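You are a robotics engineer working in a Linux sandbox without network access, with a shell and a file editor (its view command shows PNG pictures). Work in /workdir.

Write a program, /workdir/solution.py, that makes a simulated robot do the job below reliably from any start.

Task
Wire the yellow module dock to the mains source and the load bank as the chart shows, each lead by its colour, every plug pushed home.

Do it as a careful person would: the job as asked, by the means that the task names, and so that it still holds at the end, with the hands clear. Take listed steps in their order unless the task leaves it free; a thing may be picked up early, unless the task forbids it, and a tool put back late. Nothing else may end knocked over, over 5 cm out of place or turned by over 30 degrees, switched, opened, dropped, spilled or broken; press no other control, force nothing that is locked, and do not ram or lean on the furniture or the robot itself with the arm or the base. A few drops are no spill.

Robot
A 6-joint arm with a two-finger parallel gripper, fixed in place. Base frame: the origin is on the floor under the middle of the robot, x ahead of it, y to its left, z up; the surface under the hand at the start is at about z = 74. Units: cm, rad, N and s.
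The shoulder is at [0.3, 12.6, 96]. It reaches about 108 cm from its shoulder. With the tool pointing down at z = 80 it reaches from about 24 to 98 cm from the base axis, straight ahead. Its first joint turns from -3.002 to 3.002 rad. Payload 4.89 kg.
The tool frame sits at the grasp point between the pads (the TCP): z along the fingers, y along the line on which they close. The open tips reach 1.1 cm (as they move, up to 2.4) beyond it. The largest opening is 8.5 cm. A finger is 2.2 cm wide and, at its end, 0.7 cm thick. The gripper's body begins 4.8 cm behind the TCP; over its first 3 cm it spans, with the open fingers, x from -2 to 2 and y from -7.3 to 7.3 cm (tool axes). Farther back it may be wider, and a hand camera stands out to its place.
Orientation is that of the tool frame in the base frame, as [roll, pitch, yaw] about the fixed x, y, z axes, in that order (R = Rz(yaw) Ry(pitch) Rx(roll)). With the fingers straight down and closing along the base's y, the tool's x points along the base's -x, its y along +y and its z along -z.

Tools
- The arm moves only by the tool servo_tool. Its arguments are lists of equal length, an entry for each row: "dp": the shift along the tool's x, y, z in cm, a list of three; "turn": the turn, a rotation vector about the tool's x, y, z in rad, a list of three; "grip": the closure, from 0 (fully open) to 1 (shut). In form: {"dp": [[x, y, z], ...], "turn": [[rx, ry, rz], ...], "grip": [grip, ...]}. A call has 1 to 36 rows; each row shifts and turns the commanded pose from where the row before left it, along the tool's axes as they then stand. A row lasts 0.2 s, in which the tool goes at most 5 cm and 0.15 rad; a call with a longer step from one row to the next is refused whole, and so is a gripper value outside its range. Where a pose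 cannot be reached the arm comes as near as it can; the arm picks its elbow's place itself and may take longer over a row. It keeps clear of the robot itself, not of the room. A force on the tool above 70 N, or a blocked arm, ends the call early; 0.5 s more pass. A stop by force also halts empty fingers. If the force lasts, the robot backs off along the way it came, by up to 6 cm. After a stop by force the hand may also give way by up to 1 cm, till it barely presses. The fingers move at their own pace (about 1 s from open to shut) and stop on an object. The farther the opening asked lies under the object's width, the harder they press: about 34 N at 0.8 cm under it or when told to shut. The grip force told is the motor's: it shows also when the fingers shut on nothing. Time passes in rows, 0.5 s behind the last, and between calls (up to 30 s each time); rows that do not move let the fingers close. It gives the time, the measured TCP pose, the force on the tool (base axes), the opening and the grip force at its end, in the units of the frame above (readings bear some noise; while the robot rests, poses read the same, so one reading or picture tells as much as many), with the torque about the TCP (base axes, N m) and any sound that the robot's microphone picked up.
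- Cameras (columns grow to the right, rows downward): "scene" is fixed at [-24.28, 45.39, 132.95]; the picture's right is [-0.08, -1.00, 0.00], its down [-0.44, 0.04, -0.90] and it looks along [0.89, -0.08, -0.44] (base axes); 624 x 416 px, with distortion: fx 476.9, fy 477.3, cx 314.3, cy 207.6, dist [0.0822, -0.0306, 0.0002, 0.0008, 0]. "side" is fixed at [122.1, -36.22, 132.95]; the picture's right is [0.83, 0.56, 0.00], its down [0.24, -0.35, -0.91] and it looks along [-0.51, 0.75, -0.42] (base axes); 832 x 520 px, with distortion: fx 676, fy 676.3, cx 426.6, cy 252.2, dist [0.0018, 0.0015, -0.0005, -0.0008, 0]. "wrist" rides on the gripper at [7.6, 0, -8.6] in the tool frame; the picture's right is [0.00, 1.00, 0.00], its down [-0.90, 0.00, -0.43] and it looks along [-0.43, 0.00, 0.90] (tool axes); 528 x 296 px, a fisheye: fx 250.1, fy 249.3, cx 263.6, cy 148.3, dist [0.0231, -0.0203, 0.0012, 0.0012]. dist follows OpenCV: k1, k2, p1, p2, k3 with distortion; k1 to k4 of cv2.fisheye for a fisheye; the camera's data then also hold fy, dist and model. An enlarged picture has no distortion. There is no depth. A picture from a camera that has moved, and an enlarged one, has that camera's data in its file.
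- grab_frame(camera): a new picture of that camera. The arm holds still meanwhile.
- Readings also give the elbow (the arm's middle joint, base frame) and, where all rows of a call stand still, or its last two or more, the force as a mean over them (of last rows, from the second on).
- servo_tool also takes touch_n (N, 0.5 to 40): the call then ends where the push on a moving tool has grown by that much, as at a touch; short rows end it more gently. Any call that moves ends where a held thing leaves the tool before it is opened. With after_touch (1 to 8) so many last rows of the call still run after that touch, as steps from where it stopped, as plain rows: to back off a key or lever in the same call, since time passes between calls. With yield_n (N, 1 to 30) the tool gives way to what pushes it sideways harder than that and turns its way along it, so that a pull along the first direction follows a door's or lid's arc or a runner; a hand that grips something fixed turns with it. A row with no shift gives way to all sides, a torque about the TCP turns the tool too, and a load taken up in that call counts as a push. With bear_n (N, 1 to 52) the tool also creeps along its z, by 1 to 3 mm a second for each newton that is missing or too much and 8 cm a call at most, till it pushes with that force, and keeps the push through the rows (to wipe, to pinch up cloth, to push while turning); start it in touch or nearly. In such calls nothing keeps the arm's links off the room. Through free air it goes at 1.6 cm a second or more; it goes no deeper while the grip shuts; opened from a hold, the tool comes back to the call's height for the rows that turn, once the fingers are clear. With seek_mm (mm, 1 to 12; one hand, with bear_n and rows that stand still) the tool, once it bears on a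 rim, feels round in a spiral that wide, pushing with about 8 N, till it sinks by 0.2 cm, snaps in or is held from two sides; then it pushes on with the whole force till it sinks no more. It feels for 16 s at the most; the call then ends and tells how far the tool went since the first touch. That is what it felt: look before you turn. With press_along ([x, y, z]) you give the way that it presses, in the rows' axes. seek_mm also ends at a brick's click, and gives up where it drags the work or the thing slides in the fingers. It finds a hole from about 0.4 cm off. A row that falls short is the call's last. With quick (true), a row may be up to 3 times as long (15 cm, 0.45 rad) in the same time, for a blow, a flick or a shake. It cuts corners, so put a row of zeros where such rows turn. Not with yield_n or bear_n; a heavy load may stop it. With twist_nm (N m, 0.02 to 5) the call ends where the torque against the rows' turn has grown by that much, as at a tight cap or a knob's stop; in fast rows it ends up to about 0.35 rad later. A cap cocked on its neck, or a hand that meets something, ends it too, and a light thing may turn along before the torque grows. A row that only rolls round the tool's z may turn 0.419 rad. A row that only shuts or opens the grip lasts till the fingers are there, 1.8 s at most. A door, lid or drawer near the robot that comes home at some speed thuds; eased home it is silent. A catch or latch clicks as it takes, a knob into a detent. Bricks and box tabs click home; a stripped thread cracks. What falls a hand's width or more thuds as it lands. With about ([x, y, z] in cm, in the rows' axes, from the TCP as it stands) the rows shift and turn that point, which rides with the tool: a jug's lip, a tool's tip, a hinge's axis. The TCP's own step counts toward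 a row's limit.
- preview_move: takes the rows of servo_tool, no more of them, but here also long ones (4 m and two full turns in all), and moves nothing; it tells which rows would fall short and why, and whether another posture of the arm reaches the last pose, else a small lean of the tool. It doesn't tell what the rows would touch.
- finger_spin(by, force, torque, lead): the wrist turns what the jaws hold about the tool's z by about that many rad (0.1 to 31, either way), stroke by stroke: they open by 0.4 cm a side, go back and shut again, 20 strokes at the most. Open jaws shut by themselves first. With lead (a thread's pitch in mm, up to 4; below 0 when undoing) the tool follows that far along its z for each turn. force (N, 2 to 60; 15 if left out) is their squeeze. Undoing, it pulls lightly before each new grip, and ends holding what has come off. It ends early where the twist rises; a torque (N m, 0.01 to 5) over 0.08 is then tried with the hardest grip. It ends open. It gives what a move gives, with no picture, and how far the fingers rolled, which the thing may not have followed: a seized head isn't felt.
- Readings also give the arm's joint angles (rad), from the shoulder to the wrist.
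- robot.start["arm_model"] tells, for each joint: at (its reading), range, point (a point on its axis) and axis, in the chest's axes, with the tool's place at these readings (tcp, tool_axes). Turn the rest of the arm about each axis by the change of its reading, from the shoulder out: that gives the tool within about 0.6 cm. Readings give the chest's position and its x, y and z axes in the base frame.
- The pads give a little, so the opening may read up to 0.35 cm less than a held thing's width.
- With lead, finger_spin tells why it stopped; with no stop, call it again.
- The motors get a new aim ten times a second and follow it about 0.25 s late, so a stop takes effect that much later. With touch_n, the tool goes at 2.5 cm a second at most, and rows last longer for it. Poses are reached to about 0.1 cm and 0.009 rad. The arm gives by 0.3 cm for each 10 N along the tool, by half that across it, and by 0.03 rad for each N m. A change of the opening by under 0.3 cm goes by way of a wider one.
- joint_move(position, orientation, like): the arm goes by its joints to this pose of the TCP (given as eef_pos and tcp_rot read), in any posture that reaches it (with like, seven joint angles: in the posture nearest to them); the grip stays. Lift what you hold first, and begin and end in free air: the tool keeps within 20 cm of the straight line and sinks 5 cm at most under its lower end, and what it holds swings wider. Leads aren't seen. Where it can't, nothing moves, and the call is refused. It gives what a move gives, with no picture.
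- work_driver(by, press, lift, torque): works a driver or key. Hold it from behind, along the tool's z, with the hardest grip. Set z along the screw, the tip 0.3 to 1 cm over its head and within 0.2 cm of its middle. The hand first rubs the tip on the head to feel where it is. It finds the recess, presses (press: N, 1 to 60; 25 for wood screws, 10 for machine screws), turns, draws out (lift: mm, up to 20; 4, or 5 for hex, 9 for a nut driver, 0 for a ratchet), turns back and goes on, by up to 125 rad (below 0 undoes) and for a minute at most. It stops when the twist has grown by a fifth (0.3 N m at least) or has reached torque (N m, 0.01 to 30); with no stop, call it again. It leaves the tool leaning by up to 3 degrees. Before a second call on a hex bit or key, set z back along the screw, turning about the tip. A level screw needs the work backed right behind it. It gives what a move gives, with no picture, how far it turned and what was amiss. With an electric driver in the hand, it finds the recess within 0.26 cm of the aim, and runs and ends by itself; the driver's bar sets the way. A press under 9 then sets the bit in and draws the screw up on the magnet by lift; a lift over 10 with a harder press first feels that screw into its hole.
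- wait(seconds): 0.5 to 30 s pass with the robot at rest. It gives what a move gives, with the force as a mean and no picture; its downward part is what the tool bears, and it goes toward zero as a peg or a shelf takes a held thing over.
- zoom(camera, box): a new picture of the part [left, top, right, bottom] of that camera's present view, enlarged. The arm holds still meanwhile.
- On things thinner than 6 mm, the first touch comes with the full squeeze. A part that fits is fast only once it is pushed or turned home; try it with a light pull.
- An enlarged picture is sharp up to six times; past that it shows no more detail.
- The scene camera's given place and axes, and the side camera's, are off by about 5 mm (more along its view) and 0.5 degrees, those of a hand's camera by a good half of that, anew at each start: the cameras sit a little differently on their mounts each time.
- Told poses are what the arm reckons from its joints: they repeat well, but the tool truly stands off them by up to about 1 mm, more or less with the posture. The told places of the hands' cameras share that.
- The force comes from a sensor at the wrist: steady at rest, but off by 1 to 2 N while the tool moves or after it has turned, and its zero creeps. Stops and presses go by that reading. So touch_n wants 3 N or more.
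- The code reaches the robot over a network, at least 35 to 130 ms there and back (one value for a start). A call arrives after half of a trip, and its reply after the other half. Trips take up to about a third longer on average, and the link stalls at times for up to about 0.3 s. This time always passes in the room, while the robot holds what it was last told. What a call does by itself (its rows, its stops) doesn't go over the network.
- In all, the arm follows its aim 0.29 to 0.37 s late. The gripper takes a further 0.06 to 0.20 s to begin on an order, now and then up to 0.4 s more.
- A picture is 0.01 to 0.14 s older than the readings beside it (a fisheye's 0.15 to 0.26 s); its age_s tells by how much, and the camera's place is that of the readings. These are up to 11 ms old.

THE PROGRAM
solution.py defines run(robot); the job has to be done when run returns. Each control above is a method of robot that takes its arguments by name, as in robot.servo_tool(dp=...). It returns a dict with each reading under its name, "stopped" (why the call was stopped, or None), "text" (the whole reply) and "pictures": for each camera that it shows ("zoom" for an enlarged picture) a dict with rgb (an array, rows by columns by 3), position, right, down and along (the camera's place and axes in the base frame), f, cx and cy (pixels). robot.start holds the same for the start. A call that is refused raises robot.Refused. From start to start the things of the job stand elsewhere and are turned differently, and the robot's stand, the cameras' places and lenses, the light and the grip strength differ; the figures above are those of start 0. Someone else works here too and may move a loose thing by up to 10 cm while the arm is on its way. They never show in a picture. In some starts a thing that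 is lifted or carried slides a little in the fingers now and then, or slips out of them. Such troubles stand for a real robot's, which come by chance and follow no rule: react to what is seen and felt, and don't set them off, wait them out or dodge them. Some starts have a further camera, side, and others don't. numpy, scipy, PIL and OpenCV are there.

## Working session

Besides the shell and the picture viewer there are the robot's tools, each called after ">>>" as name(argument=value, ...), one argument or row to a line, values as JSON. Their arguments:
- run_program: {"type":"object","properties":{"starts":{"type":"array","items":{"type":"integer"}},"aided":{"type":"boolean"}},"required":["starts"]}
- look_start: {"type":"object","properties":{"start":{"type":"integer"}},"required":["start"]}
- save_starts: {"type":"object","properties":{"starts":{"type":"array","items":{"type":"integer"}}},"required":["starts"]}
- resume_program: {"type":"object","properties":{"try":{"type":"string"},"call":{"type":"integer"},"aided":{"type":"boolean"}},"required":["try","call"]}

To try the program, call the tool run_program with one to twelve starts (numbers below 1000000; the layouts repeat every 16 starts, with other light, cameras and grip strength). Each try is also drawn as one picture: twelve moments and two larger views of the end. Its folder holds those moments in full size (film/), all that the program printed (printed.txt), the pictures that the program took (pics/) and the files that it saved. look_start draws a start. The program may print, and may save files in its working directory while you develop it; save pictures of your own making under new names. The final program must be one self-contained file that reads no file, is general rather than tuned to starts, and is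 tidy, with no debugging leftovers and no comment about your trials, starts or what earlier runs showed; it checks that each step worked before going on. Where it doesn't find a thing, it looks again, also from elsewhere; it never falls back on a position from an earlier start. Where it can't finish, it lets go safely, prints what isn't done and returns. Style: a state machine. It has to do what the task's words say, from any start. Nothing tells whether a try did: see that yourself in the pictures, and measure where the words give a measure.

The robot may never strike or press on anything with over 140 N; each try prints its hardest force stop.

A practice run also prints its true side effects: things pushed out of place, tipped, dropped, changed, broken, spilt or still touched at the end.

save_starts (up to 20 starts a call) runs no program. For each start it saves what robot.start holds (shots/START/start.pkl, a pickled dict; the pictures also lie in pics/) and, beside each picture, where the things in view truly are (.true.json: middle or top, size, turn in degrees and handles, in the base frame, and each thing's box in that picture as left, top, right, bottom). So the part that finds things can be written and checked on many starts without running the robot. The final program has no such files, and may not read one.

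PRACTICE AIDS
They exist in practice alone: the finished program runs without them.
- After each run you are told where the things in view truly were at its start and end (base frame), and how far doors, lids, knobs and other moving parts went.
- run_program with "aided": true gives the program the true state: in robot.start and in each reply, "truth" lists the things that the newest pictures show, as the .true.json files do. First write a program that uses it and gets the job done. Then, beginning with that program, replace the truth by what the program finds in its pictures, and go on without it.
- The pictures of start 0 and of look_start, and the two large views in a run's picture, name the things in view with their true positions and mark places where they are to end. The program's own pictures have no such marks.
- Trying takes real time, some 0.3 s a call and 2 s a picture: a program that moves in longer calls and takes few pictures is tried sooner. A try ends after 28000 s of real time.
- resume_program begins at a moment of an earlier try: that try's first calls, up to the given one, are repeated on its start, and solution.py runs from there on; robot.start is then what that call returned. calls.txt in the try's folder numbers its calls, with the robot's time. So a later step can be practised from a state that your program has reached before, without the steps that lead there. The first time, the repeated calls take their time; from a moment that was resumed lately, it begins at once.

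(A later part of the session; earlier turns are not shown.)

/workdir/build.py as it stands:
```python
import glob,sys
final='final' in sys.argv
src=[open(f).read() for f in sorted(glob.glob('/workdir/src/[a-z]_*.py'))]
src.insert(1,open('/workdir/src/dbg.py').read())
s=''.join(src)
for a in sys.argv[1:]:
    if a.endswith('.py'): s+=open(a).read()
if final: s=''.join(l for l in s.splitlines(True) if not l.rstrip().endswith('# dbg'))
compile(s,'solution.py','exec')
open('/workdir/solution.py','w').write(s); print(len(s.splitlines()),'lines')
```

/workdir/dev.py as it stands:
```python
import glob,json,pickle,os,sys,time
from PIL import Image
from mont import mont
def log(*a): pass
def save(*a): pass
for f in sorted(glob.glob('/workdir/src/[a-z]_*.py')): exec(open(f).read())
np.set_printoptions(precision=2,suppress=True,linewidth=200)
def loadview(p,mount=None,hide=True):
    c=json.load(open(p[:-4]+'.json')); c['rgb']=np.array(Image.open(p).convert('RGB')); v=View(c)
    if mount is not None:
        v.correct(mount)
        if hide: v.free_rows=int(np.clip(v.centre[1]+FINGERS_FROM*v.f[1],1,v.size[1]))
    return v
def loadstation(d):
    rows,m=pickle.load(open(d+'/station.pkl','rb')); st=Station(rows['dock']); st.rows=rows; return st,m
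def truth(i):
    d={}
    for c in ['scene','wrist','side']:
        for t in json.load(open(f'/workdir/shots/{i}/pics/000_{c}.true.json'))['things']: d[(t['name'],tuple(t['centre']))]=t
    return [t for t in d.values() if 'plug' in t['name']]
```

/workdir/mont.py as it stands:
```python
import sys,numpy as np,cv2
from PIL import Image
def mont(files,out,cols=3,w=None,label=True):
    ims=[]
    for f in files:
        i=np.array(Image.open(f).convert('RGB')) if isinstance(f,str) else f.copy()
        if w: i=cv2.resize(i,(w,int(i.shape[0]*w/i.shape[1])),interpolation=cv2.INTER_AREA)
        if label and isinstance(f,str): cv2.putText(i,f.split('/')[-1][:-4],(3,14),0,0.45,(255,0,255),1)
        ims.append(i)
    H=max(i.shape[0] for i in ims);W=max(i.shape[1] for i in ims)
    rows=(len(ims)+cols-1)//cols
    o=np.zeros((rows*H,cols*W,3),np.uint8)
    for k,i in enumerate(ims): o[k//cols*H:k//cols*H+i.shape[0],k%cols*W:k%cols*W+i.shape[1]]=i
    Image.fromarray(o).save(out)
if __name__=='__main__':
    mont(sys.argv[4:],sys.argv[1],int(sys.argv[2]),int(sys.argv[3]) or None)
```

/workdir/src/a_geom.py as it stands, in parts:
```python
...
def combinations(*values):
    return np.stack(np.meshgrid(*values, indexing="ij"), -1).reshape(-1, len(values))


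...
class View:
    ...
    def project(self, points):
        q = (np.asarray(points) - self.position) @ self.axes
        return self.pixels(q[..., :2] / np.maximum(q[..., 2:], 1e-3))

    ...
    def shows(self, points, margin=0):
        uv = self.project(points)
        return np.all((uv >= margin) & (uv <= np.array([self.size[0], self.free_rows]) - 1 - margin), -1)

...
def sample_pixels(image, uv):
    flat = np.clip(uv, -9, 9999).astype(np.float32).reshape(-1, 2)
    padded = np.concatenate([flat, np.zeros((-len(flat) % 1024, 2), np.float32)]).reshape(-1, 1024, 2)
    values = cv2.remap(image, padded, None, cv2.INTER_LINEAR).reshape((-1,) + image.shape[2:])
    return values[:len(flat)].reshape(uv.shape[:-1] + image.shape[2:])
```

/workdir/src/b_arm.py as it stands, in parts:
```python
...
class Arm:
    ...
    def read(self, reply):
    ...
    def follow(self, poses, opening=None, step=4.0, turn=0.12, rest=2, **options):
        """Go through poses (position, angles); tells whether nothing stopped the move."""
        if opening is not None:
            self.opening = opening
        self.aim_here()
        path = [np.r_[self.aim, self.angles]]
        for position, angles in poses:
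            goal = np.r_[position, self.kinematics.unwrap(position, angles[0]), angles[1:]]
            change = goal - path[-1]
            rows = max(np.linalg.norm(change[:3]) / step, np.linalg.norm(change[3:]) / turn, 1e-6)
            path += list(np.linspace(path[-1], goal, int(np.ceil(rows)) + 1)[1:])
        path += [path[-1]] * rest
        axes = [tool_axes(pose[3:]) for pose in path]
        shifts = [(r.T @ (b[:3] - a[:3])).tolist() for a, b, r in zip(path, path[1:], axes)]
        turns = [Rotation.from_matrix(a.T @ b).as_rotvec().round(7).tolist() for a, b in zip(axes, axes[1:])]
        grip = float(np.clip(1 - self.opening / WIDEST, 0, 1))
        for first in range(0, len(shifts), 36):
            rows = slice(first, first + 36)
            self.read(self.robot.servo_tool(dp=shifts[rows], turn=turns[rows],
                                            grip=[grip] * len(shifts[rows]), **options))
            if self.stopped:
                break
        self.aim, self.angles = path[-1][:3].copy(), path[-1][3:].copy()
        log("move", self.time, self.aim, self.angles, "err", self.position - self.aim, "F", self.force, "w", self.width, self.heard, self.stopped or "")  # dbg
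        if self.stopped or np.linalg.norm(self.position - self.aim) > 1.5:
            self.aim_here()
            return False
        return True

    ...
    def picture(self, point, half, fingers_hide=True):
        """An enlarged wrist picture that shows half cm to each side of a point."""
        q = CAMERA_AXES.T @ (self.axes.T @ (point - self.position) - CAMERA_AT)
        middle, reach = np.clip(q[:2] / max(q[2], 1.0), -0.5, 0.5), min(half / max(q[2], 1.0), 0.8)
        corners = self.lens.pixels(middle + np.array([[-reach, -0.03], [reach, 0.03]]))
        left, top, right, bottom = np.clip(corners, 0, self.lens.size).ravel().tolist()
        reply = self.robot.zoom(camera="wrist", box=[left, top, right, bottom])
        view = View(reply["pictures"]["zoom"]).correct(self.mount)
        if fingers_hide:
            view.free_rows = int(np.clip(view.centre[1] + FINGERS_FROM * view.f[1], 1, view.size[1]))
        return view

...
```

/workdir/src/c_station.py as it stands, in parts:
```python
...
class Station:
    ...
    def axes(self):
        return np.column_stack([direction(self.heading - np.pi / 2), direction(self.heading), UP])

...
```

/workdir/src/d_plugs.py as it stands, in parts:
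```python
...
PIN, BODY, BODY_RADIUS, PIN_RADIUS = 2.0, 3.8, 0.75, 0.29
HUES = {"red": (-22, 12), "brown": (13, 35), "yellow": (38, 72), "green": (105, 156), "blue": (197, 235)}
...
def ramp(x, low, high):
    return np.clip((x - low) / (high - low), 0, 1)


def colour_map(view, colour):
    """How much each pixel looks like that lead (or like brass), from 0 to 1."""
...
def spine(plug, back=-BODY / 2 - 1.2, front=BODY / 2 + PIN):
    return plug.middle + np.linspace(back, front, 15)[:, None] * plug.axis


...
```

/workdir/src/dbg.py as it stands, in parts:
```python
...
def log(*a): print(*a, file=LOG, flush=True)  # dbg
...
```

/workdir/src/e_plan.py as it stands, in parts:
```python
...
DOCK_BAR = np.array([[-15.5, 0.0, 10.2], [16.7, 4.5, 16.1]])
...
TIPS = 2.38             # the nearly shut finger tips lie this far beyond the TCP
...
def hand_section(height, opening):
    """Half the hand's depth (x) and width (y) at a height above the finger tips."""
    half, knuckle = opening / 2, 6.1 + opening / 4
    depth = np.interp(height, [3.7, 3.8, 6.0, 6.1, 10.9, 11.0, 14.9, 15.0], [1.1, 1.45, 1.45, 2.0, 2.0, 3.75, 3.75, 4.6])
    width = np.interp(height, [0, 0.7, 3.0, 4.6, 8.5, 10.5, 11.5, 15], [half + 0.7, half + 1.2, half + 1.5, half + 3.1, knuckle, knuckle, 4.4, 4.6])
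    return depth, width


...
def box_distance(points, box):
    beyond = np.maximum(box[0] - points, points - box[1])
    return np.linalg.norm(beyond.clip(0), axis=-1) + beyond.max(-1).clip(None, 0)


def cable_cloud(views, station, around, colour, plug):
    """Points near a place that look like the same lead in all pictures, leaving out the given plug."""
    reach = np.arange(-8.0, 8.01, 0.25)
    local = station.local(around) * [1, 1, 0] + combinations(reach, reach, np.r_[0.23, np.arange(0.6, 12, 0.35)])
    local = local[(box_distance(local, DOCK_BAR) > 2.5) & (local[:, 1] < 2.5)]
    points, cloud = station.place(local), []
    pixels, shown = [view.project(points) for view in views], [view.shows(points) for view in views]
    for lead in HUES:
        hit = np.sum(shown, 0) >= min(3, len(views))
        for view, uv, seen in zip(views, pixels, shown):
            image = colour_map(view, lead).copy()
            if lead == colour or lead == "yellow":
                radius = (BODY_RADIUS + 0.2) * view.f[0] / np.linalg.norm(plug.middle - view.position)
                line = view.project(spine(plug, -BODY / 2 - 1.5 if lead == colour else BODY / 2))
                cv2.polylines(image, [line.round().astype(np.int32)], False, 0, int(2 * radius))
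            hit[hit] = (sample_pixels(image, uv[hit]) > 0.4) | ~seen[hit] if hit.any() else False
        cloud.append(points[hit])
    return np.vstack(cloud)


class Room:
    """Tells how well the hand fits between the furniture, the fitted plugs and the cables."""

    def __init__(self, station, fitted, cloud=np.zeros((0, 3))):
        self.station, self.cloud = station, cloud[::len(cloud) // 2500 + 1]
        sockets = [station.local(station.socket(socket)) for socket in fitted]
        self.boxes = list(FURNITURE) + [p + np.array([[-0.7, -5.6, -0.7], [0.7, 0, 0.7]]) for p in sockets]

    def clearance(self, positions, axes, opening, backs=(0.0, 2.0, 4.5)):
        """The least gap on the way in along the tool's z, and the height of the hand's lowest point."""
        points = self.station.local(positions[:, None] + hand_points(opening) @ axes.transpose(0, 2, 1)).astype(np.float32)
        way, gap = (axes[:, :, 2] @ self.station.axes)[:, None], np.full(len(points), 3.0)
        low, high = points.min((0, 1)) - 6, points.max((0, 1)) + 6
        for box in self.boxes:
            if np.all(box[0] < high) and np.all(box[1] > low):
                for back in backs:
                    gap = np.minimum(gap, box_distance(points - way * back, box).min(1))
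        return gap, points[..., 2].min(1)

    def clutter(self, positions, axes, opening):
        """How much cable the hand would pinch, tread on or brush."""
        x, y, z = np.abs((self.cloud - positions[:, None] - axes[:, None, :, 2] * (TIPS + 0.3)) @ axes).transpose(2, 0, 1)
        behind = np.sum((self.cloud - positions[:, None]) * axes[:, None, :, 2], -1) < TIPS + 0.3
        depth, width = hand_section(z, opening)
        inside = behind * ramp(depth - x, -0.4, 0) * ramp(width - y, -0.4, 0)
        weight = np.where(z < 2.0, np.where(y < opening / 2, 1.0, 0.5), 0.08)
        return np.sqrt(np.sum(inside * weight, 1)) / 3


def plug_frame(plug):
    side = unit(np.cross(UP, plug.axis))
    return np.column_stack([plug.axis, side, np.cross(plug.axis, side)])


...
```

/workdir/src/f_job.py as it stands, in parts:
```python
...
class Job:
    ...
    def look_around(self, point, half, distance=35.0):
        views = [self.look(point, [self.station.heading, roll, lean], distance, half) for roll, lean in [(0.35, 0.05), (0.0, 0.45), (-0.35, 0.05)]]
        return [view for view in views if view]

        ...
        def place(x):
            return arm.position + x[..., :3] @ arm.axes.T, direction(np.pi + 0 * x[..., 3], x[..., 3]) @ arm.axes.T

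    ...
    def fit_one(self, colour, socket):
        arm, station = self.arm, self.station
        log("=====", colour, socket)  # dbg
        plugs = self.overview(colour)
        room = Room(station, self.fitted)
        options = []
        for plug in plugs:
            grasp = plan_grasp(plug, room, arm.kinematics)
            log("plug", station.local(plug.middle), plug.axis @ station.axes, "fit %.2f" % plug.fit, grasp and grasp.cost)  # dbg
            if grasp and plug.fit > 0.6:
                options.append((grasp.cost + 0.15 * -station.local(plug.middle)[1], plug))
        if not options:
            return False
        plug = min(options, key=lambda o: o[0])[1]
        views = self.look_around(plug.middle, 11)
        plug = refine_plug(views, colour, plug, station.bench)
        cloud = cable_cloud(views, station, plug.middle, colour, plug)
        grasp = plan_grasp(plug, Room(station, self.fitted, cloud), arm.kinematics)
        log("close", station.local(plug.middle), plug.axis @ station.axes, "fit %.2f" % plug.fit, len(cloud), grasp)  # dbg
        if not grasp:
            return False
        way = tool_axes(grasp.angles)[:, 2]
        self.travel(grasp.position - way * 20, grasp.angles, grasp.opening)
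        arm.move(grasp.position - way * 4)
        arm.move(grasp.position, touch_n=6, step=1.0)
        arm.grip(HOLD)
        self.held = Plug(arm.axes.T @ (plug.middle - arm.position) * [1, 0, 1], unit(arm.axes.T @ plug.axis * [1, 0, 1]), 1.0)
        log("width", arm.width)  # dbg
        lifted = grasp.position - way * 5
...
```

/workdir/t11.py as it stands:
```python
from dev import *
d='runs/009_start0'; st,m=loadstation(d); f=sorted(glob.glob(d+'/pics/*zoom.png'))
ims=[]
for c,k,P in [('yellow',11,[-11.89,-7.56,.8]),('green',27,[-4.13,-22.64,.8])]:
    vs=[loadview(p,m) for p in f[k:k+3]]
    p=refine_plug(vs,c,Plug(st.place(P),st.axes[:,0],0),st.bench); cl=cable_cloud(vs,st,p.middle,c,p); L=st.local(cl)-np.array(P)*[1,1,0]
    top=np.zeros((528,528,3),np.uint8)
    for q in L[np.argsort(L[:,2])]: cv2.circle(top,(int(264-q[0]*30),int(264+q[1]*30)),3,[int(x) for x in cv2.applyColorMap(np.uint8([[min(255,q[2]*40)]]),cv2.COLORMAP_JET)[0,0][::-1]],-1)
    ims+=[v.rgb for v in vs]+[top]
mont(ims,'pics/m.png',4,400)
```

View /workdir/pics/m.png

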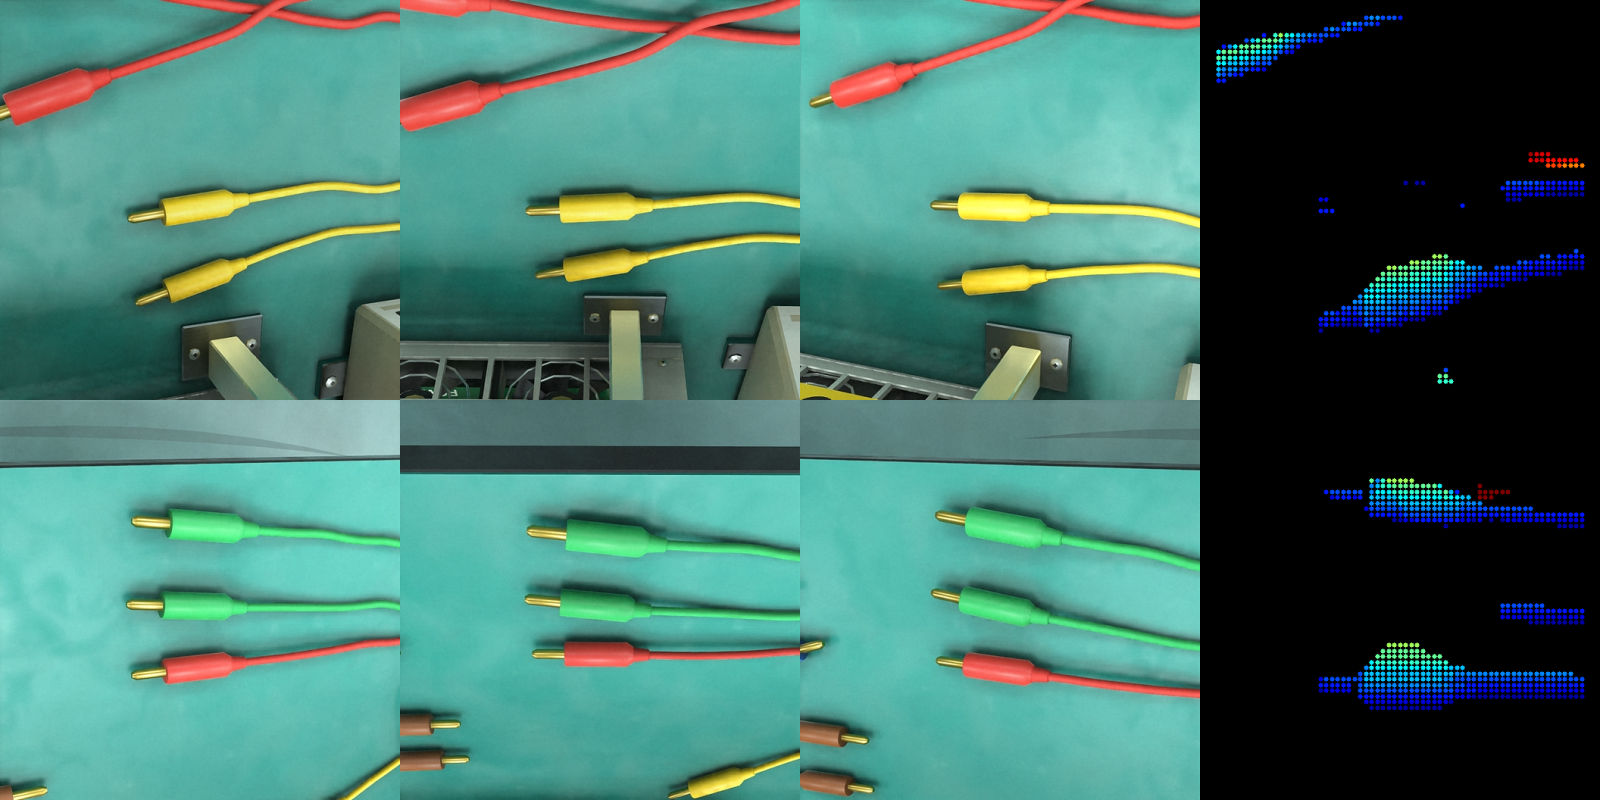

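```bash
cd /workdir && python3 - <<'EOF'
s=open('src/e_plan.py').read()
a=s.index('def cable_cloud'); b=s.index('class Room')
s=s[:a]+'''def ridge_map(view, lead, plug, colour):
    """Along the middles of a lead's parts, their radius in cm; the given plug is left out."""
    scale = view.f[0] / ((plug.middle - view.position) @ view.axes[:, 2])
    mask = (colour_map(view, lead) > 0.4).astype(np.uint8)
    if lead in (colour, "yellow"):
        line = view.project(spine(plug, -BODY / 2 - 1.2 if lead == colour else BODY / 2))
        cv2.polylines(mask, [line.round().astype(np.int32)], False, 0, int(2 * scale * (BODY_RADIUS + 0.15)))
    radius = cv2.distanceTransform(mask, cv2.DIST_L2, 5) / scale
    disc = cv2.getStructuringElement(cv2.MORPH_ELLIPSE, (2 * int(0.55 * scale) + 1,) * 2)
    return (radius * (radius > cv2.dilate(radius, disc) - 0.24)).astype(np.float32)


def cable_cloud(views, station, colour, plug):
    """Balls (x, y, z, radius) round a plug that look like the same lead in all pictures."""
    reach = np.arange(-8.0, 8.01, 0.25)
    local = station.local(plug.middle) * [1, 1, 0] + combinations(reach, reach, np.arange(0.23, 12, 0.35))
    points, cloud = station.place(local[(box_distance(local, DOCK_BAR) > 2.5) & (local[:, 1] < 2.5)]), []
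    points = points[np.all([view.shows(points) for view in views], 0)]
    pixels = [view.project(points) for view in views]
    for lead in HUES if len(points) else ():
        radius = np.min([sample_pixels(ridge_map(view, lead, plug, colour), uv) for view, uv in zip(views, pixels)], 0)
        cloud.append(np.column_stack([points, radius])[radius > 0.05])
    return np.vstack(cloud + [np.zeros((0, 4))])


'''+s[b:]
s=s.replace("cloud=np.zeros((0, 3))","cloud=np.zeros((0, 4))")
a=s.index('        x, y, z = np.abs((self.cloud'); b=s.index('def plug_frame')
s=s[:a]+'''        x, y, z = ((self.cloud[:, :3] - positions[:, None]) @ axes).transpose(2, 0, 1)
        height, radius = TIPS - z, self.cloud[:, 3]
        depth, width = hand_section(height, opening)
        inside = ramp(np.min([depth - np.abs(x), width - np.abs(y), height], 0) + radius, -0.25, 0.1)
        weight = np.where(height < 2.0, np.where(np.abs(y) < opening / 2, 1.0, 0.5), 0.08)
        return np.sqrt(np.sum(inside * weight, 1)) / 3


'''+s[b:]
open('src/e_plan.py','w').write(s)
s=open('src/f_job.py').read()
s=s.replace("cable_cloud(views, station, plug.middle, colour, plug)","cable_cloud(views, station, colour, plug)")
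s=s.replace("[(0.35, 0.05), (0.0, 0.45), (-0.35, 0.05)]","[(0.35, -0.1), (0.0, 0.42), (-0.35, -0.1)]")
s=s.replace("if grasp and plug.fit > 0.6","if grasp and plug.fit > 0.7")
s=s.replace("        if not grasp:\n","        if not grasp or plug.fit < 0.6:\n")
open('src/f_job.py','w').write(s)
s=open('src/b_arm.py').read()
s=s.replace('self.heard, self.stopped or "")','self.heard, (self.stopped or "")[:50])')
s=s.replace('''        if fingers_hide:''','''        self.shot = getattr(self, "shot", -1) + 1; log("picture", self.shot)  # dbg
        if fingers_hide:''')
open('src/b_arm.py','w').write(s)
EOF
sed -i 's/cable_cloud(vs,st,p.middle,c,p); L=st.local(cl)/cable_cloud(vs,st,c,p); L=st.local(cl[:,:3])/' t11.py; python3 t11.py; python3 build.py
```

```text
864 lines
```

>>> run_program(
  starts=[0,1,2,3],
)

```text
start 0: the program ran to its end; ended at 449 s after 224 calls; force stops 0; side effects: none; picture: runs/010_start0/film.png
truly, at the start (base frame, cm): yellow power lead middle [42.4, 56.1, 74.3]; yellow test plug middle [52.5, 42.9, 74.7], turned -131.0 degrees; yellow test plug middle [55.6, 46.2, 74.7], turned -121.0 degrees; green power lead middle [35.2, 38.4, 74.3]; green test plug middle [43.9, 24.0, 74.7], turned -143.0 degrees; green test plug middle [47.3, 26.7, 74.7], turned -142.0 degrees; red power lead middle [39.0, 41.5, 74.7]; red test plug middle [49.9, 29.4, 74.7], turned -143.0 degrees; red test plug middle [53.7, 33.3, 74.7], turned -119.0 degrees; brown power lead middle [77.7, 15.7, 74.3]; brown test plug middle [63.7, 25.2, 74.7], turned -133.0 degrees; brown test plug middle [66.6, 28.1, 74.7], turned -132.0 degrees; blue power lead middle [76.3, 11.5, 74.5]; blue test plug middle [60.3, 15.8, 74.7], turned 67.0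 degrees; blue test plug middle [61.3, 19.5, 74.7], turned 63.0 degrees
truly, at the end (base frame, cm): yellow power lead middle [42.1, 52.6, 77.7]; yellow test plug middle [37.4, 66.4, 81.8], turned 137.0 degrees; yellow test plug middle [53.1, 48.0, 74.8], turned 109.0 degrees; green power lead middle [41.1, 43.4, 80.8]; green test plug middle [60.2, 43.6, 86.4], turned -46.0 degrees; green test plug middle [41.3, 62.5, 81.8], turned -45.0 degrees; red power lead middle [46.2, 40.2, 80.3]; red test plug middle [64.0, 39.8, 86.4], turned -45.0 degrees; red test plug middle [45.2, 58.6, 81.8], turned -45.0 degrees; brown power lead middle [78.7, 15.2, 74.6]; brown test plug middle [63.5, 25.0, 74.8], turned 47.0 degrees; brown test plug middle [87.6, 17.0, 74.7], turned -124.0 degrees; blue power lead middle [70.6, 13.2, 81.1]; blue test plug middle [73.5, 30.3, 86.4], turned -95.0 degrees; blue test plug middle [85.5, 18.3, 81.8], turned -47.0 degrees
7 fitted

start 1: the program ran to its end; ended at 462 s after 242 calls; force stops 0; side effects: none; picture: runs/010_start1/film.png
truly, at the start (base frame, cm): yellow power lead middle [43.6, 61.1, 74.3]; yellow test plug middle [49.3, 45.4, 74.7], turned -154.0 degrees; yellow test plug middle [53.2, 47.2, 74.7], turned 28.0 degrees; green power lead middle [31.6, 50.6, 74.3]; green test plug middle [36.0, 34.4, 74.7], turned -158.0 degrees; green test plug middle [39.9, 36.1, 74.7], turned -158.0 degrees; red power lead middle [43.3, 49.1, 74.4]; red test plug middle [52.5, 35.1, 74.7], turned -135.0 degrees; red test plug middle [55.5, 38.2, 74.7], turned 46.0 degrees; brown power lead middle [68.5, 17.1, 74.7]; brown test plug middle [63.6, 33.2, 74.7], turned -168.0 degrees; brown test plug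 middle [67.9, 33.8, 74.7], turned -168.0 degrees; blue power lead middle [60.7, 18.7, 74.4]; blue test plug middle [44.9, 24.3, 74.7], turned -116.0 degrees; blue test plug middle [46.8, 28.2, 74.7], turned -116.0 degrees
truly, at the end (base frame, cm): yellow power lead middle [36.8, 54.7, 77.5]; yellow test plug middle [33.9, 69.9, 81.8], turned -22.0 degrees; yellow test plug middle [57.2, 46.6, 74.8], turned -103.0 degrees; green power lead middle [28.9, 53.5, 76.6]; green test plug middle [33.4, 33.1, 74.8], turned 9.0 degrees; green test plug middle [37.8, 66.0, 81.8], turned -137.0 degrees; red power lead middle [42.5, 48.4, 80.0]; red test plug middle [60.5, 43.3, 86.4], turned 135.0 degrees; red test plug middle [41.7, 62.1, 81.8], turned 129.0 degrees; brown power lead middle [67.4, 20.0, 80.1]; brown test plug middle [85.8, 18.0, 81.8], turned 135.0 degrees; brown test plug middle [66.0, 37.8, 86.4], turned 134.0 degrees; blue power lead middle [67.1, 20.5, 80.1]; blue test plug middle [69.9, 33.9, 86.4], turned 145.0 degrees; blue test plug middle [81.9, 21.9, 81.8], turned 136.0 degrees
8 fitted

start 2: the program ran to its end; ended at 333 s after 173 calls; force stops 0; side effects: none; picture: runs/010_start2/film.png
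truly, at the start (base frame, cm): yellow power lead middle [41.1, 60.0, 74.5]; yellow test plug middle [54.3, 49.9, 74.7], turned -120.0 degrees; yellow test plug middle [56.7, 53.4, 74.7], turned -121.0 degrees; green power lead middle [29.5, 59.8, 74.4]; green test plug middle [35.9, 43.2, 74.7], turned -156.0 degrees; green test plug middle [37.9, 46.8, 74.7], turned -157.0 degrees; red power lead middle [51.7, 56.2, 74.5]; red test plug middle [59.6, 41.9, 74.7], turned -147.0 degrees; red test plug middle [63.2, 44.3, 74.7], turned 33.0 degrees; brown power lead middle [76.1, 15.3, 74.3]; brown test plug middle [68.0, 30.0, 74.7], turned -159.0 degrees; brown test plug middle [72.0, 31.5, 74.7], turned -159.0 degrees; blue power lead middle [68.1, 23.5, 74.5]; blue test plug middle [55.6, 32.5, 74.7], turned 67.0 degrees; blue test plug middle [57.3, 36.5, 74.7], turned -114.0 degrees
truly, at the end (base frame, cm): yellow power lead middle [39.1, 60.6, 76.0]; yellow test plug middle [37.4, 73.5, 81.8], turned -45.0 degrees; yellow test plug middle [56.1, 52.1, 74.8], turned -135.0 degrees; green power lead middle [40.6, 50.6, 79.1]; green test plug middle [60.2, 50.7, 86.4], turned -44.0 degrees; green test plug middle [41.3, 69.6, 81.8], turned -49.0 degrees; red power lead middle [43.7, 57.4, 76.3]; red test plug middle [45.2, 65.7, 81.8], turned -42.0 degrees; red test plug middle [63.0, 46.6, 74.8], turned 50.0 degrees; brown power lead middle [76.1, 15.2, 74.3]; brown test plug middle [68.0, 30.0, 74.8], turned -161.0 degrees; brown test plug middle [72.0, 31.5, 74.7], turned -159.0 degrees; blue power lead middle [71.8, 21.8, 80.7]; blue test plug middle [73.5, 37.4, 86.4], turned -43.0 degrees; blue test plug middle [85.5, 25.4, 81.8], turned 134.0 degrees
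6 fitted

start 3: the program ran to its end; ended at 461 s after 230 calls; force stops 0; side effects: none; picture: runs/010_start3/film.png
truly, at the start (base frame, cm): yellow power lead middle [55.4, 52.6, 74.3]; yellow test plug middle [66.6, 40.1, 74.7], turned -131.0 degrees; yellow test plug middle [69.5, 43.4, 74.7], turned 52.0 degrees; green power lead middle [41.4, 53.6, 74.3]; green test plug middle [46.9, 37.7, 74.7], turned -154.0 degrees; green test plug middle [50.7, 39.6, 74.7], turned -154.0 degrees; red power lead middle [44.8, 40.0, 74.5]; red test plug middle [59.3, 31.9, 74.7], turned -107.0 degrees; red test plug middle [60.5, 36.0, 74.7], turned 74.0 degrees; brown power lead middle [82.0, 17.0, 74.5]; brown test plug middle [73.1, 31.1, 74.7], turned 23.0 degrees; brown test plug middle [76.5, 32.9, 74.7], turned 28.0 degrees; blue power lead middle [82.7, 17.4, 74.5]; blue test plug middle [66.2, 19.5, 74.7], turned 72.0 degrees; blue test plug middle [67.0, 23.5, 74.8], turned 66.0 degrees
truly, at the end (base frame, cm): yellow power lead middle [45.1, 56.8, 81.0]; yellow test plug middle [44.5, 73.5, 81.8], turned -53.0 degrees; yellow test plug middle [63.4, 54.6, 86.4], turned -45.0 degrees; green power lead middle [41.9, 56.0, 76.7]; green test plug middle [48.4, 69.6, 81.8], turned -44.0 degrees; green test plug middle [51.1, 38.0, 74.8], turned -158.0 degrees; red power lead middle [50.7, 47.7, 79.9]; red test plug middle [71.1, 46.8, 86.3], turned -49.0 degrees; red test plug middle [52.3, 65.7, 81.8], turned 136.0 degrees; brown power lead middle [80.4, 16.1, 76.5]; brown test plug middle [75.0, 34.4, 74.8], turned -146.0 degrees; brown test plug middle [96.4, 21.5, 81.8], turned -47.0 degrees; blue power lead middle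 [76.2, 21.9, 80.1]; blue test plug middle [80.6, 37.4, 86.4], turned -44.0 degrees; blue test plug middle [92.6, 25.4, 81.8], turned -46.0 degrees
9 fitted
```

```bash
cd /workdir && for s in 0 1 2 3; do echo "--- $s"; grep -v "^move\|^picture\|^station" runs/010_start$s/log.txt | sed 's/Grasp(position=array([^)]*), angles=array(//; s/np.float64//; s/\([0-9]\.[0-9][0-9]\)[0-9]*/\1/g; s/  */ /g' | grep -v "^plug.*fit 0.[456]\|^width 1.4" | cut -c1-130 | awk '/^=====/{printf "\n%s",$0;next} /^held/{sub(/\] \[[^]]*\]/,"]");printf " | %s",$0;next} /^pushed/{printf " | short %s %s",$(NF-1),$NF;next} {printf " | %s",$0}'; done; ls runs/010_start0 runs/010_start0/film
```

```text
--- 0

===== yellow ('source', 'U') | plug [-11.88 -7.58 0.74] [1. 0.07 0.02] fit 1.00 0.03 | plug [-11.98 -3.12 0.76] [0.97 0.24 0.01] fit 1.00 None | close [-11.89 -7.54 0.78] [1. 0.07 0.01] fit 1.00 339 [-0.72, 0.06, 0.21]), opening=3.2, cost=(0.00)) | held [-0.51 -0. 2.16 0.2 ] [-0.4 -0.11 2.18 0.18] fit 0.83 | short -0.02 snap
===== yellow ('dock', 'U') | plug [-14.01 -6.72 0.76] [-0.83 -0.56 -0. ] fit 0.86 1.05 | close [-14. -6.68 0.78] [-0.83 -0.56 -0. ] fit 0.87 77 [ 2.96, -0.12, -0. ]), opening=3.2, cost=(1.00)) | held [-0.07 -0. 1.97 -0. ] [-0.1 -0.09 2. 0.02] fit 0.59 | short short 1.35
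===== red ('source', 'W') | plug [ -4.15 -18.83 0.73] [ 0.99 -0.14 0. ] fit 1.00 0.0 | plug [ -4.24 -13.6 0.72] [0.96 0.28 0.02] fit 1.00 0.0 | close [ -4.24 -13.61 0.76] [0.96 0.28 0.01] fit 1.00 208 [-0.5 , 0. , 0.21]), opening=3.2, cost=(0.0)) | held [-0.49 0. 2.12 0.2 ] [-0.29 -0.08 2.15 0.22] fit 0.85 | short 0.11 snap
===== red ('dock', 'W') | plug [ -5.18 -18.74 0.77] [1. 0.05 0.01] fit 1.00 0.0 | close [ -5.17 -18.72 0.76] [1. 0.05 0.01] fit 1.00 263 [-0.74, -0.06, 0.11]), opening=3.2, cost=(0.03)) | held [-0.53 -0. 2. 0.1 ] [-0.41 -0.1 2.04 0.07] fit 0.90 | short -0.03 snap
===== green ('source', 'V') | plug [ -4.65 -26.91 0.78] [ 0.99 -0.12 0.01] fit 1.00 0.0 | plug [ -4.16 -22.64 0.78] [ 0.99 -0.12 0.01] fit 1.00 0.0 | close [ -4.15 -22.67 0.84] [ 0.99 -0.12 0.01] fit 1.00 279 [-0.9 , 0. , 0.21]), opening=3.2, cost=(0.0)) | held [-0.5 0. 1.99 0.19] [-0.31 -0.08 2.02 0.18] fit 0.72 | short 0.01 snap
===== green ('dock', 'V') | plug [ -5.28 -29.19 0.77] [ 0.96 -0.29 0.01] fit 1.00 0.0 | close [ -5.32 -29.19 0.81] [ 0.96 -0.29 0. ] fit 1.00 85 [-1.08, 0. , 0.2 ]), opening=3.2, cost=(0.0)) | held [-0.48 -0. 2. 0.2 ] [-0.36 -0.08 2.02 0.18] fit 0.72 | short -0.02 snap
===== brown ('load', '+') | plug [ 9.19 -8.01 0.77] [-1. -0.06 0. ] fit 0.97 0.00 | plug [ 9.17 -12.16 0.78] [-1. -0.04 0. ] fit 0.97 0.0 | close [ 9.17 -7.99 0.83] [-1. -0.06 -0. ] fit 0.99 186 [ 2.42, -0.06, 0.2 ]), opening=3.2, cost=(0.10)) | held [-0.49 0. 2.12 0.2 ] [-0.34 -0.06 2.13 0.14] fit 0.60 | short short 2.19
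===== blue ('load', '-') | plug [ 13.39 -20.9 0.84] [-0.93 -0.38 0.01] fit 1.00 0.0 | plug [ 11.55 -17.69 0.83] [-0.94 -0.35 0.01] fit 1.00 0.0 | close [ 11.51 -17.67 0.83] [-0.94 -0.35 0.01] fit 1.00 365 [2.71, 0.12, 0.01]), opening=3.2, cost=(0.14)) | held [-0.47 0. 1.99 0. ] [-0.59 -0.05 2.02 -0.03] fit 0.75 | short 0.03 snap
===== blue ('dock', '-') | plug [ 14.44 -23.16 0.82] [-0.88 -0.47 0.01] fit 1.00 0.0 | close [ 14.43 -23.16 0.81] [-0.88 -0.47 0.01] fit 1.00 71 [2.85, 0. , 0.21]), opening=3.2, cost=(0.0)) | held [-0.49 -0. 2.07 0.21] [-0.56 -0.12 2.06 0.2 ] fit 0.74 | short 0.06 snap--- 1

===== yellow ('source', 'U') | plug [-9.48 -3.83 0.72] [ 0.94 -0.33 0.02] fit 1.00 None | plug [-10.96 -7.9 0.72] [ 0.95 -0.32 0. ] fit 0.99 0.20 | close [-10.92 -7.89 0.78] [ 0.95 -0.32 0. ] fit 1.00 573 [-1.11, 0.06, 0. ]), opening=3.2, cost=(0.29)) | held [-0.09 -0. 1.99 0. ] [-0.21 0.04 1.97 -0.03] fit 0.77 | short -0.02 snap
===== yellow ('dock', 'U') | plug [-8.52 -6.12 0.64] [0.96 0.28 0.02] fit 1.00 1.41 | close [-8.51 -6.14 0.71] [0.96 0.27 0.02] fit 1.00 360 [-0.5 , 0. , 0.44]), opening=2.4, cost=(1.81)) | held [-0.49 0. 2.5 0.42] [-0.18 0.03 2.51 0.61] fit 0.63 | short short 2.24
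===== red ('source', 'W') | plug [ -2.99 -13.02 0.71] [1. 0.04 0.02] fit 1.00 0.0 | plug [-4.78 -8.03 0.71] [0.98 0.17 0.01] fit 1.00 0.0 | close [-4.76 -8.04 0.71] [0.98 0.17 0.01] fit 1.00 271 [-0.61, -0. , 0.21]), opening=3.2, cost=(0.0)) | held [-0.5 -0. 2.07 0.2 ] [-0.67 0.01 2.06 0.19] fit 0.79 | short 0.00 snap
===== red ('dock', 'W') | plug [ -3.03 -13.03 0.67] [1. 0.06 0.02] fit 1.00 0.0 | close [ -3.03 -13.07 0.76] [1. 0.06 0.01] fit 1.00 130 [-0.72, 0. , 0.21]), opening=3.2, cost=(0.0)) | held [-0.44 -0. 2.08 0.2 ] [-0.53 -0.01 2.06 0.21] fit 0.75 | short -0.06 snap
===== green ('source', 'V') | plug [-12.57 -25.1 0.79] [ 0.92 -0.38 0.01] fit 1.00 0.0 | plug [-10.92 -21.13 0.78] [ 0.92 -0.38 0.01] fit 1.00 0.0 | close [-10.96 -21.12 0.81] [ 0.92 -0.38 0.01] fit 1.00 246 [-1.18, 0. , 0.21]), opening=3.2, cost=(0.0)) | held [-0.46 -0. 2.02 0.2 ] [-0.52 0.02 2.03 0.19] fit 0.64 | short 0.08 snap
===== green ('dock', 'V') | plug [-13.71 -27.31 0.72] [ 0.9 -0.44 0.01] fit 1.00 0.0 | close [-13.81 -27.32 0.8 ] [ 0.9 -0.44 0. ] fit 1.00 68 [-1.24, 0. , 0.2 ]), opening=3.2, cost=(0.0)) | width 0.0
===== brown ('load', '+') | plug [ 8.36 -6.73 0.76] [-0.84 0.55 0. ] fit 1.00 0.00 | plug [11.07 -3.3 0.79] [-0.83 0.55 -0.01] fit 0.99 1.05 | close [ 8.35 -6.72 0.75] [-0.84 0.55 0.01] fit 1.00 183 [1.78, 0. , 0.21]), opening=3.2, cost=(0.01)) | held [-0.54 -0. 2.05 0.2 ] [-0.61 0.02 2.11 0.19] fit 0.73 | short 0.00 snap
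===== brown ('dock', '+') | plug [10.94 -3.43 0.8 ] [-0.83 0.55 -0. ] fit 1.00 1.19 | close [10.97 -3.41 0.8 ] [-0.84 0.55 0.01] fit 1.00 58 [ 1.78, -0. , 0.43]), opening=3.2, cost=(1.02)) | held [-0.93 -0. 2.53 0.42] [-0.99 0.03 2.51 0.41] fit 0.46 | short -0.03 snap
===== blue ('load', '-') | plug [ 1.35 -25.99 0.76] [-0.95 -0.31 0.01] fit 1.00 0.0 | plug [ 0.12 -21.97 0.74] [-0.95 -0.33 0.01] fit 1.00 0.0 | close [ 0.1 -21.95 0.82] [-0.94 -0.33 0.01] fit 1.00 182 [2.69, 0. , 0.21]), opening=3.2, cost=(0.0)) | held [-0.49 0. 2.01 0.2 ] [-0.57 0.01 2.03 0.19] fit 0.75 | short 0.04 snap
===== blue ('dock', '-') | plug [ 1.27 -26.19 0.82] [-0.96 -0.27 0. ] fit 1.00 0.0 | close [ 1.23 -26.15 0.78] [-0.96 -0.27 0.01] fit 1.00 63 [2.63, 0. , 0.21]), opening=3.2, cost=(0.0)) | held [-0.52 -0. 2.04 0.2 ] [-0.62 0.03 2.03 0.2 ] fit 0.77 | short 0.05 snap--- 2

===== yellow ('source', 'U') | plug [-10.56 -6.37 0.64] [0.97 0.25 0.01] fit 0.99 1.20 | plug [-11.36 -2.23 0.74] [0.96 0.28 0.02] fit 0.98 None | close [-10.55 -6.37 0.71] [0.97 0.25 0. ] fit 1.00 628 [-0.53, 0. , 0.42]), opening=2.4, cost=(2.17)) | held [-0.43 0. 2.48 0.42] [-0.5 0.04 2.46 0.4 ] fit 0.76 | short -0.07 snap
===== yellow ('dock', 'U') | plug [-10.82 -3.36 0.79] [ 1. -0.05 -0. ] fit 0.94 None
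===== red ('source', 'W') | plug [-4.6 -9.52 0.65] [1. 0.07 0.01] fit 1.00 0.0 | plug [-2.01 -2.57 0.65] [1. 0.08 0.01] fit 1.00 None | close [-4.56 -9.51 0.72] [1. 0.07 0.01] fit 0.99 404 [-0.71, 0. , 0.21]), opening=3.2, cost=(0.0)) | held [-0.49 0. 2.15 0.2 ] [-0.54 0.04 2.17 0.18] fit 0.78 | short -0.03 snap
===== red ('dock', 'W') | plug [-2.02 -2.45 0.68] [1. 0.09 0.01] fit 1.00 None
===== green ('source', 'V') | plug [-18.88 -23.95 0.76] [ 0.96 -0.29 0. ] fit 1.00 0.0 | plug [-18.6 -20.22 0.74] [ 0.88 -0.48 0.01] fit 1.00 0.0 | close [-18.6 -20.21 0.72] [ 0.88 -0.48 0. ] fit 1.00 276 [-1.28, 0. , 0.3 ]), opening=3.2, cost=(0.02)) | held [-0.4 -0. 2.32 0.31] [-0.38 0.04 2.32 0.28] fit 0.68 | short 0.00 snap
===== green ('dock', 'V') | plug [-18.86 -24. 0.7 ] [ 0.96 -0.28 0.01] fit 1.00 0.0 | close [-18.89 -23.98 0.76] [ 0.96 -0.28 0. ] fit 1.00 93 [-1.07, 0. , 0.2 ]), opening=3.2, cost=(0.0)) | held [-0.54 -0. 2.01 0.2 ] [-0.53 0.05 1.99 0.19] fit 0.69 | short 0.01 snap
===== brown ('load', '+')
===== blue ('load', '-') | plug [ 3.23 -17.56 0.72] [-0.93 -0.37 0. ] fit 1.00 0.0 | plug [ 1.63 -13.56 0.71] [-0.93 -0.37 0.01] fit 1.00 0.0 | close [ 1.64 -13.54 0.74] [-0.93 -0.37 0.01] fit 1.00 192 [2.74, 0. , 0.21]), opening=3.2, cost=(0.0)) | held [-0.48 -0. 2.13 0.2 ] [-0.45 0.05 2.13 0.17] fit 0.79 | short -0.11 snap
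===== blue ('dock', '-') | plug [ 4.07 -21.38 0.69] [-0.98 0.18 0.01] fit 1.00 0.0 | close [ 4.07 -21.34 0.75] [-0.98 0.18 0. ] fit 1.00 60 [2.18, 0. , 0.2 ]), opening=3.2, cost=(0.0)) | held [-0.5 0. 2.12 0.21] [-0.4 0.05 2.11 0.19] fit 0.76 | short -0.04 snap--- 3

===== yellow ('source', 'U') | plug [ 0.04 -9.5 0.76] [1. 0.08 0.01] fit 1.00 0.0 | plug [-0.28 -5.21 0.78] [1. 0.08 0. ] fit 1.00 1.93 | close [ 0.06 -9.52 0.8 ] [1. 0.07 0.01] fit 1.00 313 [-0.71, 0. , 0.21]), opening=3.2, cost=(0.0)) | held [-0.49 0. 2.09 0.2 ] [-0.49 0.05 2.12 0.19] fit 0.75 | short 0.06 snap
===== yellow ('dock', 'U') | plug [-5.55 -9.23 0.76] [0.89 0.46 0.01] fit 1.00 0.0 | plug [-28.55 -16.34 4.3 ] [-0.98 -0.18 -0.05] fit 0.75 0.0 | close [-5.54 -9.26 0.77] [0.89 0.46 0.01] fit 1.00 103 [-0.31, 0. , 0.21]), opening=3.2, cost=(0.0)) | held [-0.49 -0. 2.09 0.2 ] [-0.43 0.06 2.09 0.2 ] fit 0.79 | short 0.11 snap
===== red ('source', 'W') | plug [ 0.67 -20.61 0.72] [0.88 0.47 0.01] fit 1.00 0.0 | plug [ -1.36 -16.83 0.72] [0.88 0.47 0.01] fit 1.00 0.0 | close [ -1.34 -16.83 0.74] [0.88 0.47 0.01] fit 1.00 207 [-0.3 , 0. , 0.21]), opening=3.2, cost=(0.0)) | held [-0.45 0. 2.06 0.2 ] [-0.5 0.07 2.06 0.2 ] fit 0.82 | short 0.01 snap
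===== red ('dock', 'W') | plug [ 1.46 -20.65 0.74] [0.87 0.48 0.01] fit 1.00 0.0 | close [ 1.46 -20.67 0.72] [0.87 0.48 0.01] fit 1.00 63 [-0.28, 0. , 0.21]), opening=3.2, cost=(0.0)) | held [-0.46 0. 2.08 0.2 ] [-0.47 0.08 2.06 0.21] fit 0.74 | short 0.06 snap
===== green ('source', 'V') | plug [-11.79 -21.1 2.16] [0.98 0.09 0.2 ] fit 0.74 0.0 | close [-11.78 -21.06 2.09] [0.97 0.09 0.21] fit 0.80 464 [-0.71, -0.12, 0.31]), opening=3.2, cost=(0.05)) | held [-0.43 -0. 2.09 0.1 ] [-0.52 0.05 2.1 0.08] fit 0.59 | short 0.03 snap
===== green ('dock', 'V') | plug [-10.27 -21.33 0.81] [ 0.93 -0.36 -0. ] fit 0.92 0.0 | close [-10.3 -21.33 0.83] [ 0.93 -0.36 0. ] fit 0.91 303 [-1.15, 0.06, 0.2 ]), opening=3.2, cost=(0.74)) | width 0.33
===== brown ('load', '+') | unreachable view [ 11. -13. 0.] [(0.78), 0.35, -0.1] | plug [12.74 -7.75 0.81] [-0.96 0.29 -0. ] fit 0.99 0.0 | plug [ 11.62 -11.49 0.77] [-0.93 0.37 0.01] fit 0.98 0.0 | unreachable view [12.74 -7.75 0.81] [(0.78), 0.35, -0.1] | close [12.71 -7.72 0.79] [-0.96 0.29 0.01] fit 0.98 297 [2.06, 0. , 0.21]), opening=3.2, cost=(0.0)) | held [-0.45 -0. 2.07 0.2 ] [-0.38 0.07 2.11 0.18] fit 0.76 | short 0.06 snap
===== brown ('dock', '+') | unreachable view [ 11. -13. 0.] [(0.78), 0.35, -0.1] | plug [ 11.42 -11.51 0.79] [-0.91 0.42 0. ] fit 1.00 0.0 | unreachable view [ 11.42 -11.51 0.79] [(0.78), 0.35, -0.1] | close [ 11.36 -11.49 0.79] [-0.91 0.42 0.01] fit 0.99 72 [1.92, 0. , 0.21]), opening=3.2, cost=(0.0)) | held [-0.48 -0. 2.1 0.2 ] [-0.48 0. 2.1 0.2 ] fit 0.00 | short short -0.65
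===== blue ('load', '-') | unreachable view [ 11. -13. 0.] [(0.78), 0.35, -0.1] | plug [ 16.46 -26.55 0.74] [-0.76 -0.65 0.01] fit 1.00 None | plug [ 13.9 -23.06 0.7 ] [-0.95 -0.31 0.01] fit 1.00 0.0 | close [ 13.88 -23.12 0.83] [-0.95 -0.31 0.01] fit 1.00 210 [2.68, 0.06, 0.11]), opening=3.2, cost=(0.03)) | held [-0.54 0. 1.97 0.1 ] [-0.5 0.07 1.98 0.08] fit 0.72 | short 0.11 snap
===== blue ('dock', '-') | unreachable view [ 11. -13. 0.] [(0.78), 0.35, -0.1] | plug [ 15.57 -26.41 0.72] [-0.87 -0.5 0.01] fit 1.00 0.0 | close [ 15.55 -26.45 0.79] [-0.87 -0.5 0. ] fit 1.00 67 [2.88, 0. , 0.2 ]), opening=3.2, cost=(0.0)) | held [-0.55 0. 1.99 0.2 ] [-0.6 0.06 2. 0.19] fit 0.72 | short 0.14 snapruns/010_start0:
calls.txt
film
film.png
log.txt
pics
printed.txt
solution.py
station.pkl

runs/010_start0/film:
00_0s.png
01_27s.png
02_46s.png
03_70s.png
04_100s.png
05_128s.png
06_158s.png
07_196s.png
08_250s.png
09_316s.png
10_376s.png
11_449s.png
```

```bash
cd /workdir && cat > seg.py <<'EOF'
import sys,glob,re
from mont import mont
def segment(run,key,nth=0):
    L=open(f'runs/{run}/log.txt').read().split('=====')
    return [x for x in L if x.strip().startswith(key)][nth]
def pics(run,key,nth=0):
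    f=sorted(glob.glob(f'runs/{run}/pics/*zoom.png'),key=lambda p:int(p.split('/')[-1].split('_')[0]))
    return [f[int(k)] for k in re.findall(r'^picture (\d+)',segment(run,key,nth),re.M)]
EOF
python3 - <<'EOF'
import sys; sys.path.insert(0,'/workdir')
from seg import *
P=pics('010_start0',"yellow ('dock")[-4:]+pics('010_start0',"brown ('load")[-2:]+pics('010_start1',"yellow ('dock")[-2:]+pics('010_start2',"brown")[:3]+pics('010_start3',"brown ('dock")[-2:-1]
mont(P,'pics/m.png',4,400)
for r,k in [('010_start0',"yellow ('dock"),('010_start0',"brown ('load"),('010_start1',"yellow ('dock"),('010_start3',"green ('dock")]:
    print('\n'.join(l[:170] for l in segment(r,k).split('close')[1].splitlines()[2:] if l.startswith('move'))); print()
EOF
```

```text
move 102.4 [51.37 44.44 80.74] [ 2.96 -0.12 -0.  ] err [-0.01  0.05  0.01] F [ 1.55 -6.89 -4.67] w 3.11 snap 
move 105.1 [51.48 44.91 76.76] [ 2.96 -0.12 -0.  ] err [-0.04  0.    0.07] F [-0.05 -0.17  0.79] w 3.11 snap 
move 107.0 [51.44 44.91 76.83] [ 2.95 -0.12 -0.01] err [ 0.   -0.01 -0.09] F [-0.03 -0.27  0.96] w 1.48 snap 
move 114.4 [51.12 42.23 88.35] [ 0.79  0.   -0.  ] err [ 0.01 -0.1   0.03] F [-2.05  7.2   5.06] w 1.48 snap 
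move 116.1 [54.11 45.36 88.38] [0.79 0.   0.02] err [ 0.01 -0.12  0.03] F [-4.92  1.66  6.53] w 1.48 snap 
move 118.6 [56.37 47.62 88.38] [0.79 0.   0.02] err [-1.24 -1.52  0.05] F [-3.5 -6.5  2. ] w 1.44  stopped in row 8: the force on the tool changed by
move 121.0 [55.13 46.1  88.43] [ 0.78 -0.01  0.01] err [ 0.    0.03 -0.05] F [-0.23 -0.5   0.23] w 2.92  
move 122.6 [55.06 46.08 94.38] [ 0.78 -0.01  0.01] err [-0.12  0.19 -0.03] F [ 0.26 -0.29  0.24] w 2.92  

move 333.4 [67.93 26.48 80.72] [ 2.42 -0.06  0.2 ] err [ 0.02 -0.03  0.01] F [ 2.5  -5.59 -4.03] w 3.11 snap 
move 336.2 [67.49 27.18 76.81] [ 2.42 -0.06  0.2 ] err [ 0.01  0.01 -0.01] F [ 0.58 -0.52 -0.05] w 3.11 snap 
move 338.1 [67.5  27.19 76.8 ] [ 2.42 -0.06  0.2 ] err [ 0.   -0.01  0.01] F [ 0.49 -0.75  0.  ] w 1.48 snap 
move 344.5 [83.6   8.55 83.86] [0.79 0.   0.2 ] err [-0.03 -0.11  0.02] F [-1.56  6.01  3.51] w 1.48 snap 
move 346.3 [86.86 11.89 83.93] [0.79 0.   0.14] err [-0.01  0.03 -0.05] F [-1.83  6.    3.5 ] w 1.48 snap 
move 348.3 [89.12 14.16 83.93] [0.79 0.   0.14] err [-1.96 -1.99 -0.08] F [-1.6 -1.1 -0.3] w 1.48  stopped in row 6: the force on the tool changed by
move 350.4 [87.16 12.17 83.85] [0.78 0.01 0.14] err [-0.01  0.12  0.02] F [-0.35 -0.55  0.13] w 2.96  
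move 352.0 [86.56 11.69 89.81] [0.78 0.01 0.14] err [ 0.01 -0.07 -0.01] F [-0.31  0.14  0.13] w 2.96  

move 100.1 [49.31 46.82 80.32] [-0.5   0.    0.44] err [ 0.05 -0.01 -0.06] F [3.15 4.39 3.97] w 2.44 snap 
move 102.8 [50.79 46.   76.7 ] [-0.5   0.    0.44] err [-0.06 -0.04  0.03] F [ 0.74  0.14 -0.06] w 2.44 snap 
move 104.7 [50.73 45.96 76.73] [-0.51 -0.    0.43] err [0.   0.01 0.  ] F [ 0.52  0.17 -0.13] w 1.43 snap 
move 110.0 [46.51 44.87 88.42] [0.79 0.   0.42] err [-0.01  0.08  0.01] F [-2.15 -2.94 -3.82] w 1.43 snap 
move 111.6 [49.54 47.89 88.3 ] [0.79 0.   0.61] err [-0.07 -0.05  0.04] F [-2.11 -2.39 -3.53] w 1.43 snap 
move 113.3 [51.8  50.16 88.3 ] [0.79 0.   0.61] err [-2.01 -2.01 -0.06] F [-0.7  0.   0.2] w 1.43  stopped in row 6: the force on the tool changed by
move 115.4 [49.79 48.15 88.24] [ 0.79 -0.    0.6 ] err [0.   0.02 0.02] F [-0.35  0.08  0.24] w 2.91 thud 
move 116.9 [47.39 45.72 93.18] [ 0.79 -0.    0.6 ] err [-0.    0.02 -0.03] F [-0.11 -0.08  0.11] w 2.91 thud 

move 281.1 [49.77 40.8  80.75] [-1.15  0.06  0.2 ] err [-0.01 -0.   -0.06] F [ 4.75 -3.13 -6.66] w 3.15 snap 
move 284.0 [50.31 40.16 76.84] [-1.15  0.06  0.2 ] err [0.15 0.01 0.13] F [2.68 0.93 2.33] w 3.21 snap 
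move 286.1 [50.46 40.17 76.97] [-1.15  0.07  0.2 ] err [0.13 0.24 0.85] F [ 3.07  4.21 14.6 ] w 0.33 snap 
move 289.1 [50.59 40.41 77.82] [-1.15  0.08  0.19] err [0.11 0.   0.07] F [0.11 0.35 0.23] w 3.21 snap 
move 291.2 [47.59 43.37 96.39] [-1.15  0.08  0.19] err [-0.06 -0.05 -1.05] F [-0.41  0.11  0.04] w 3.21 snap 
```

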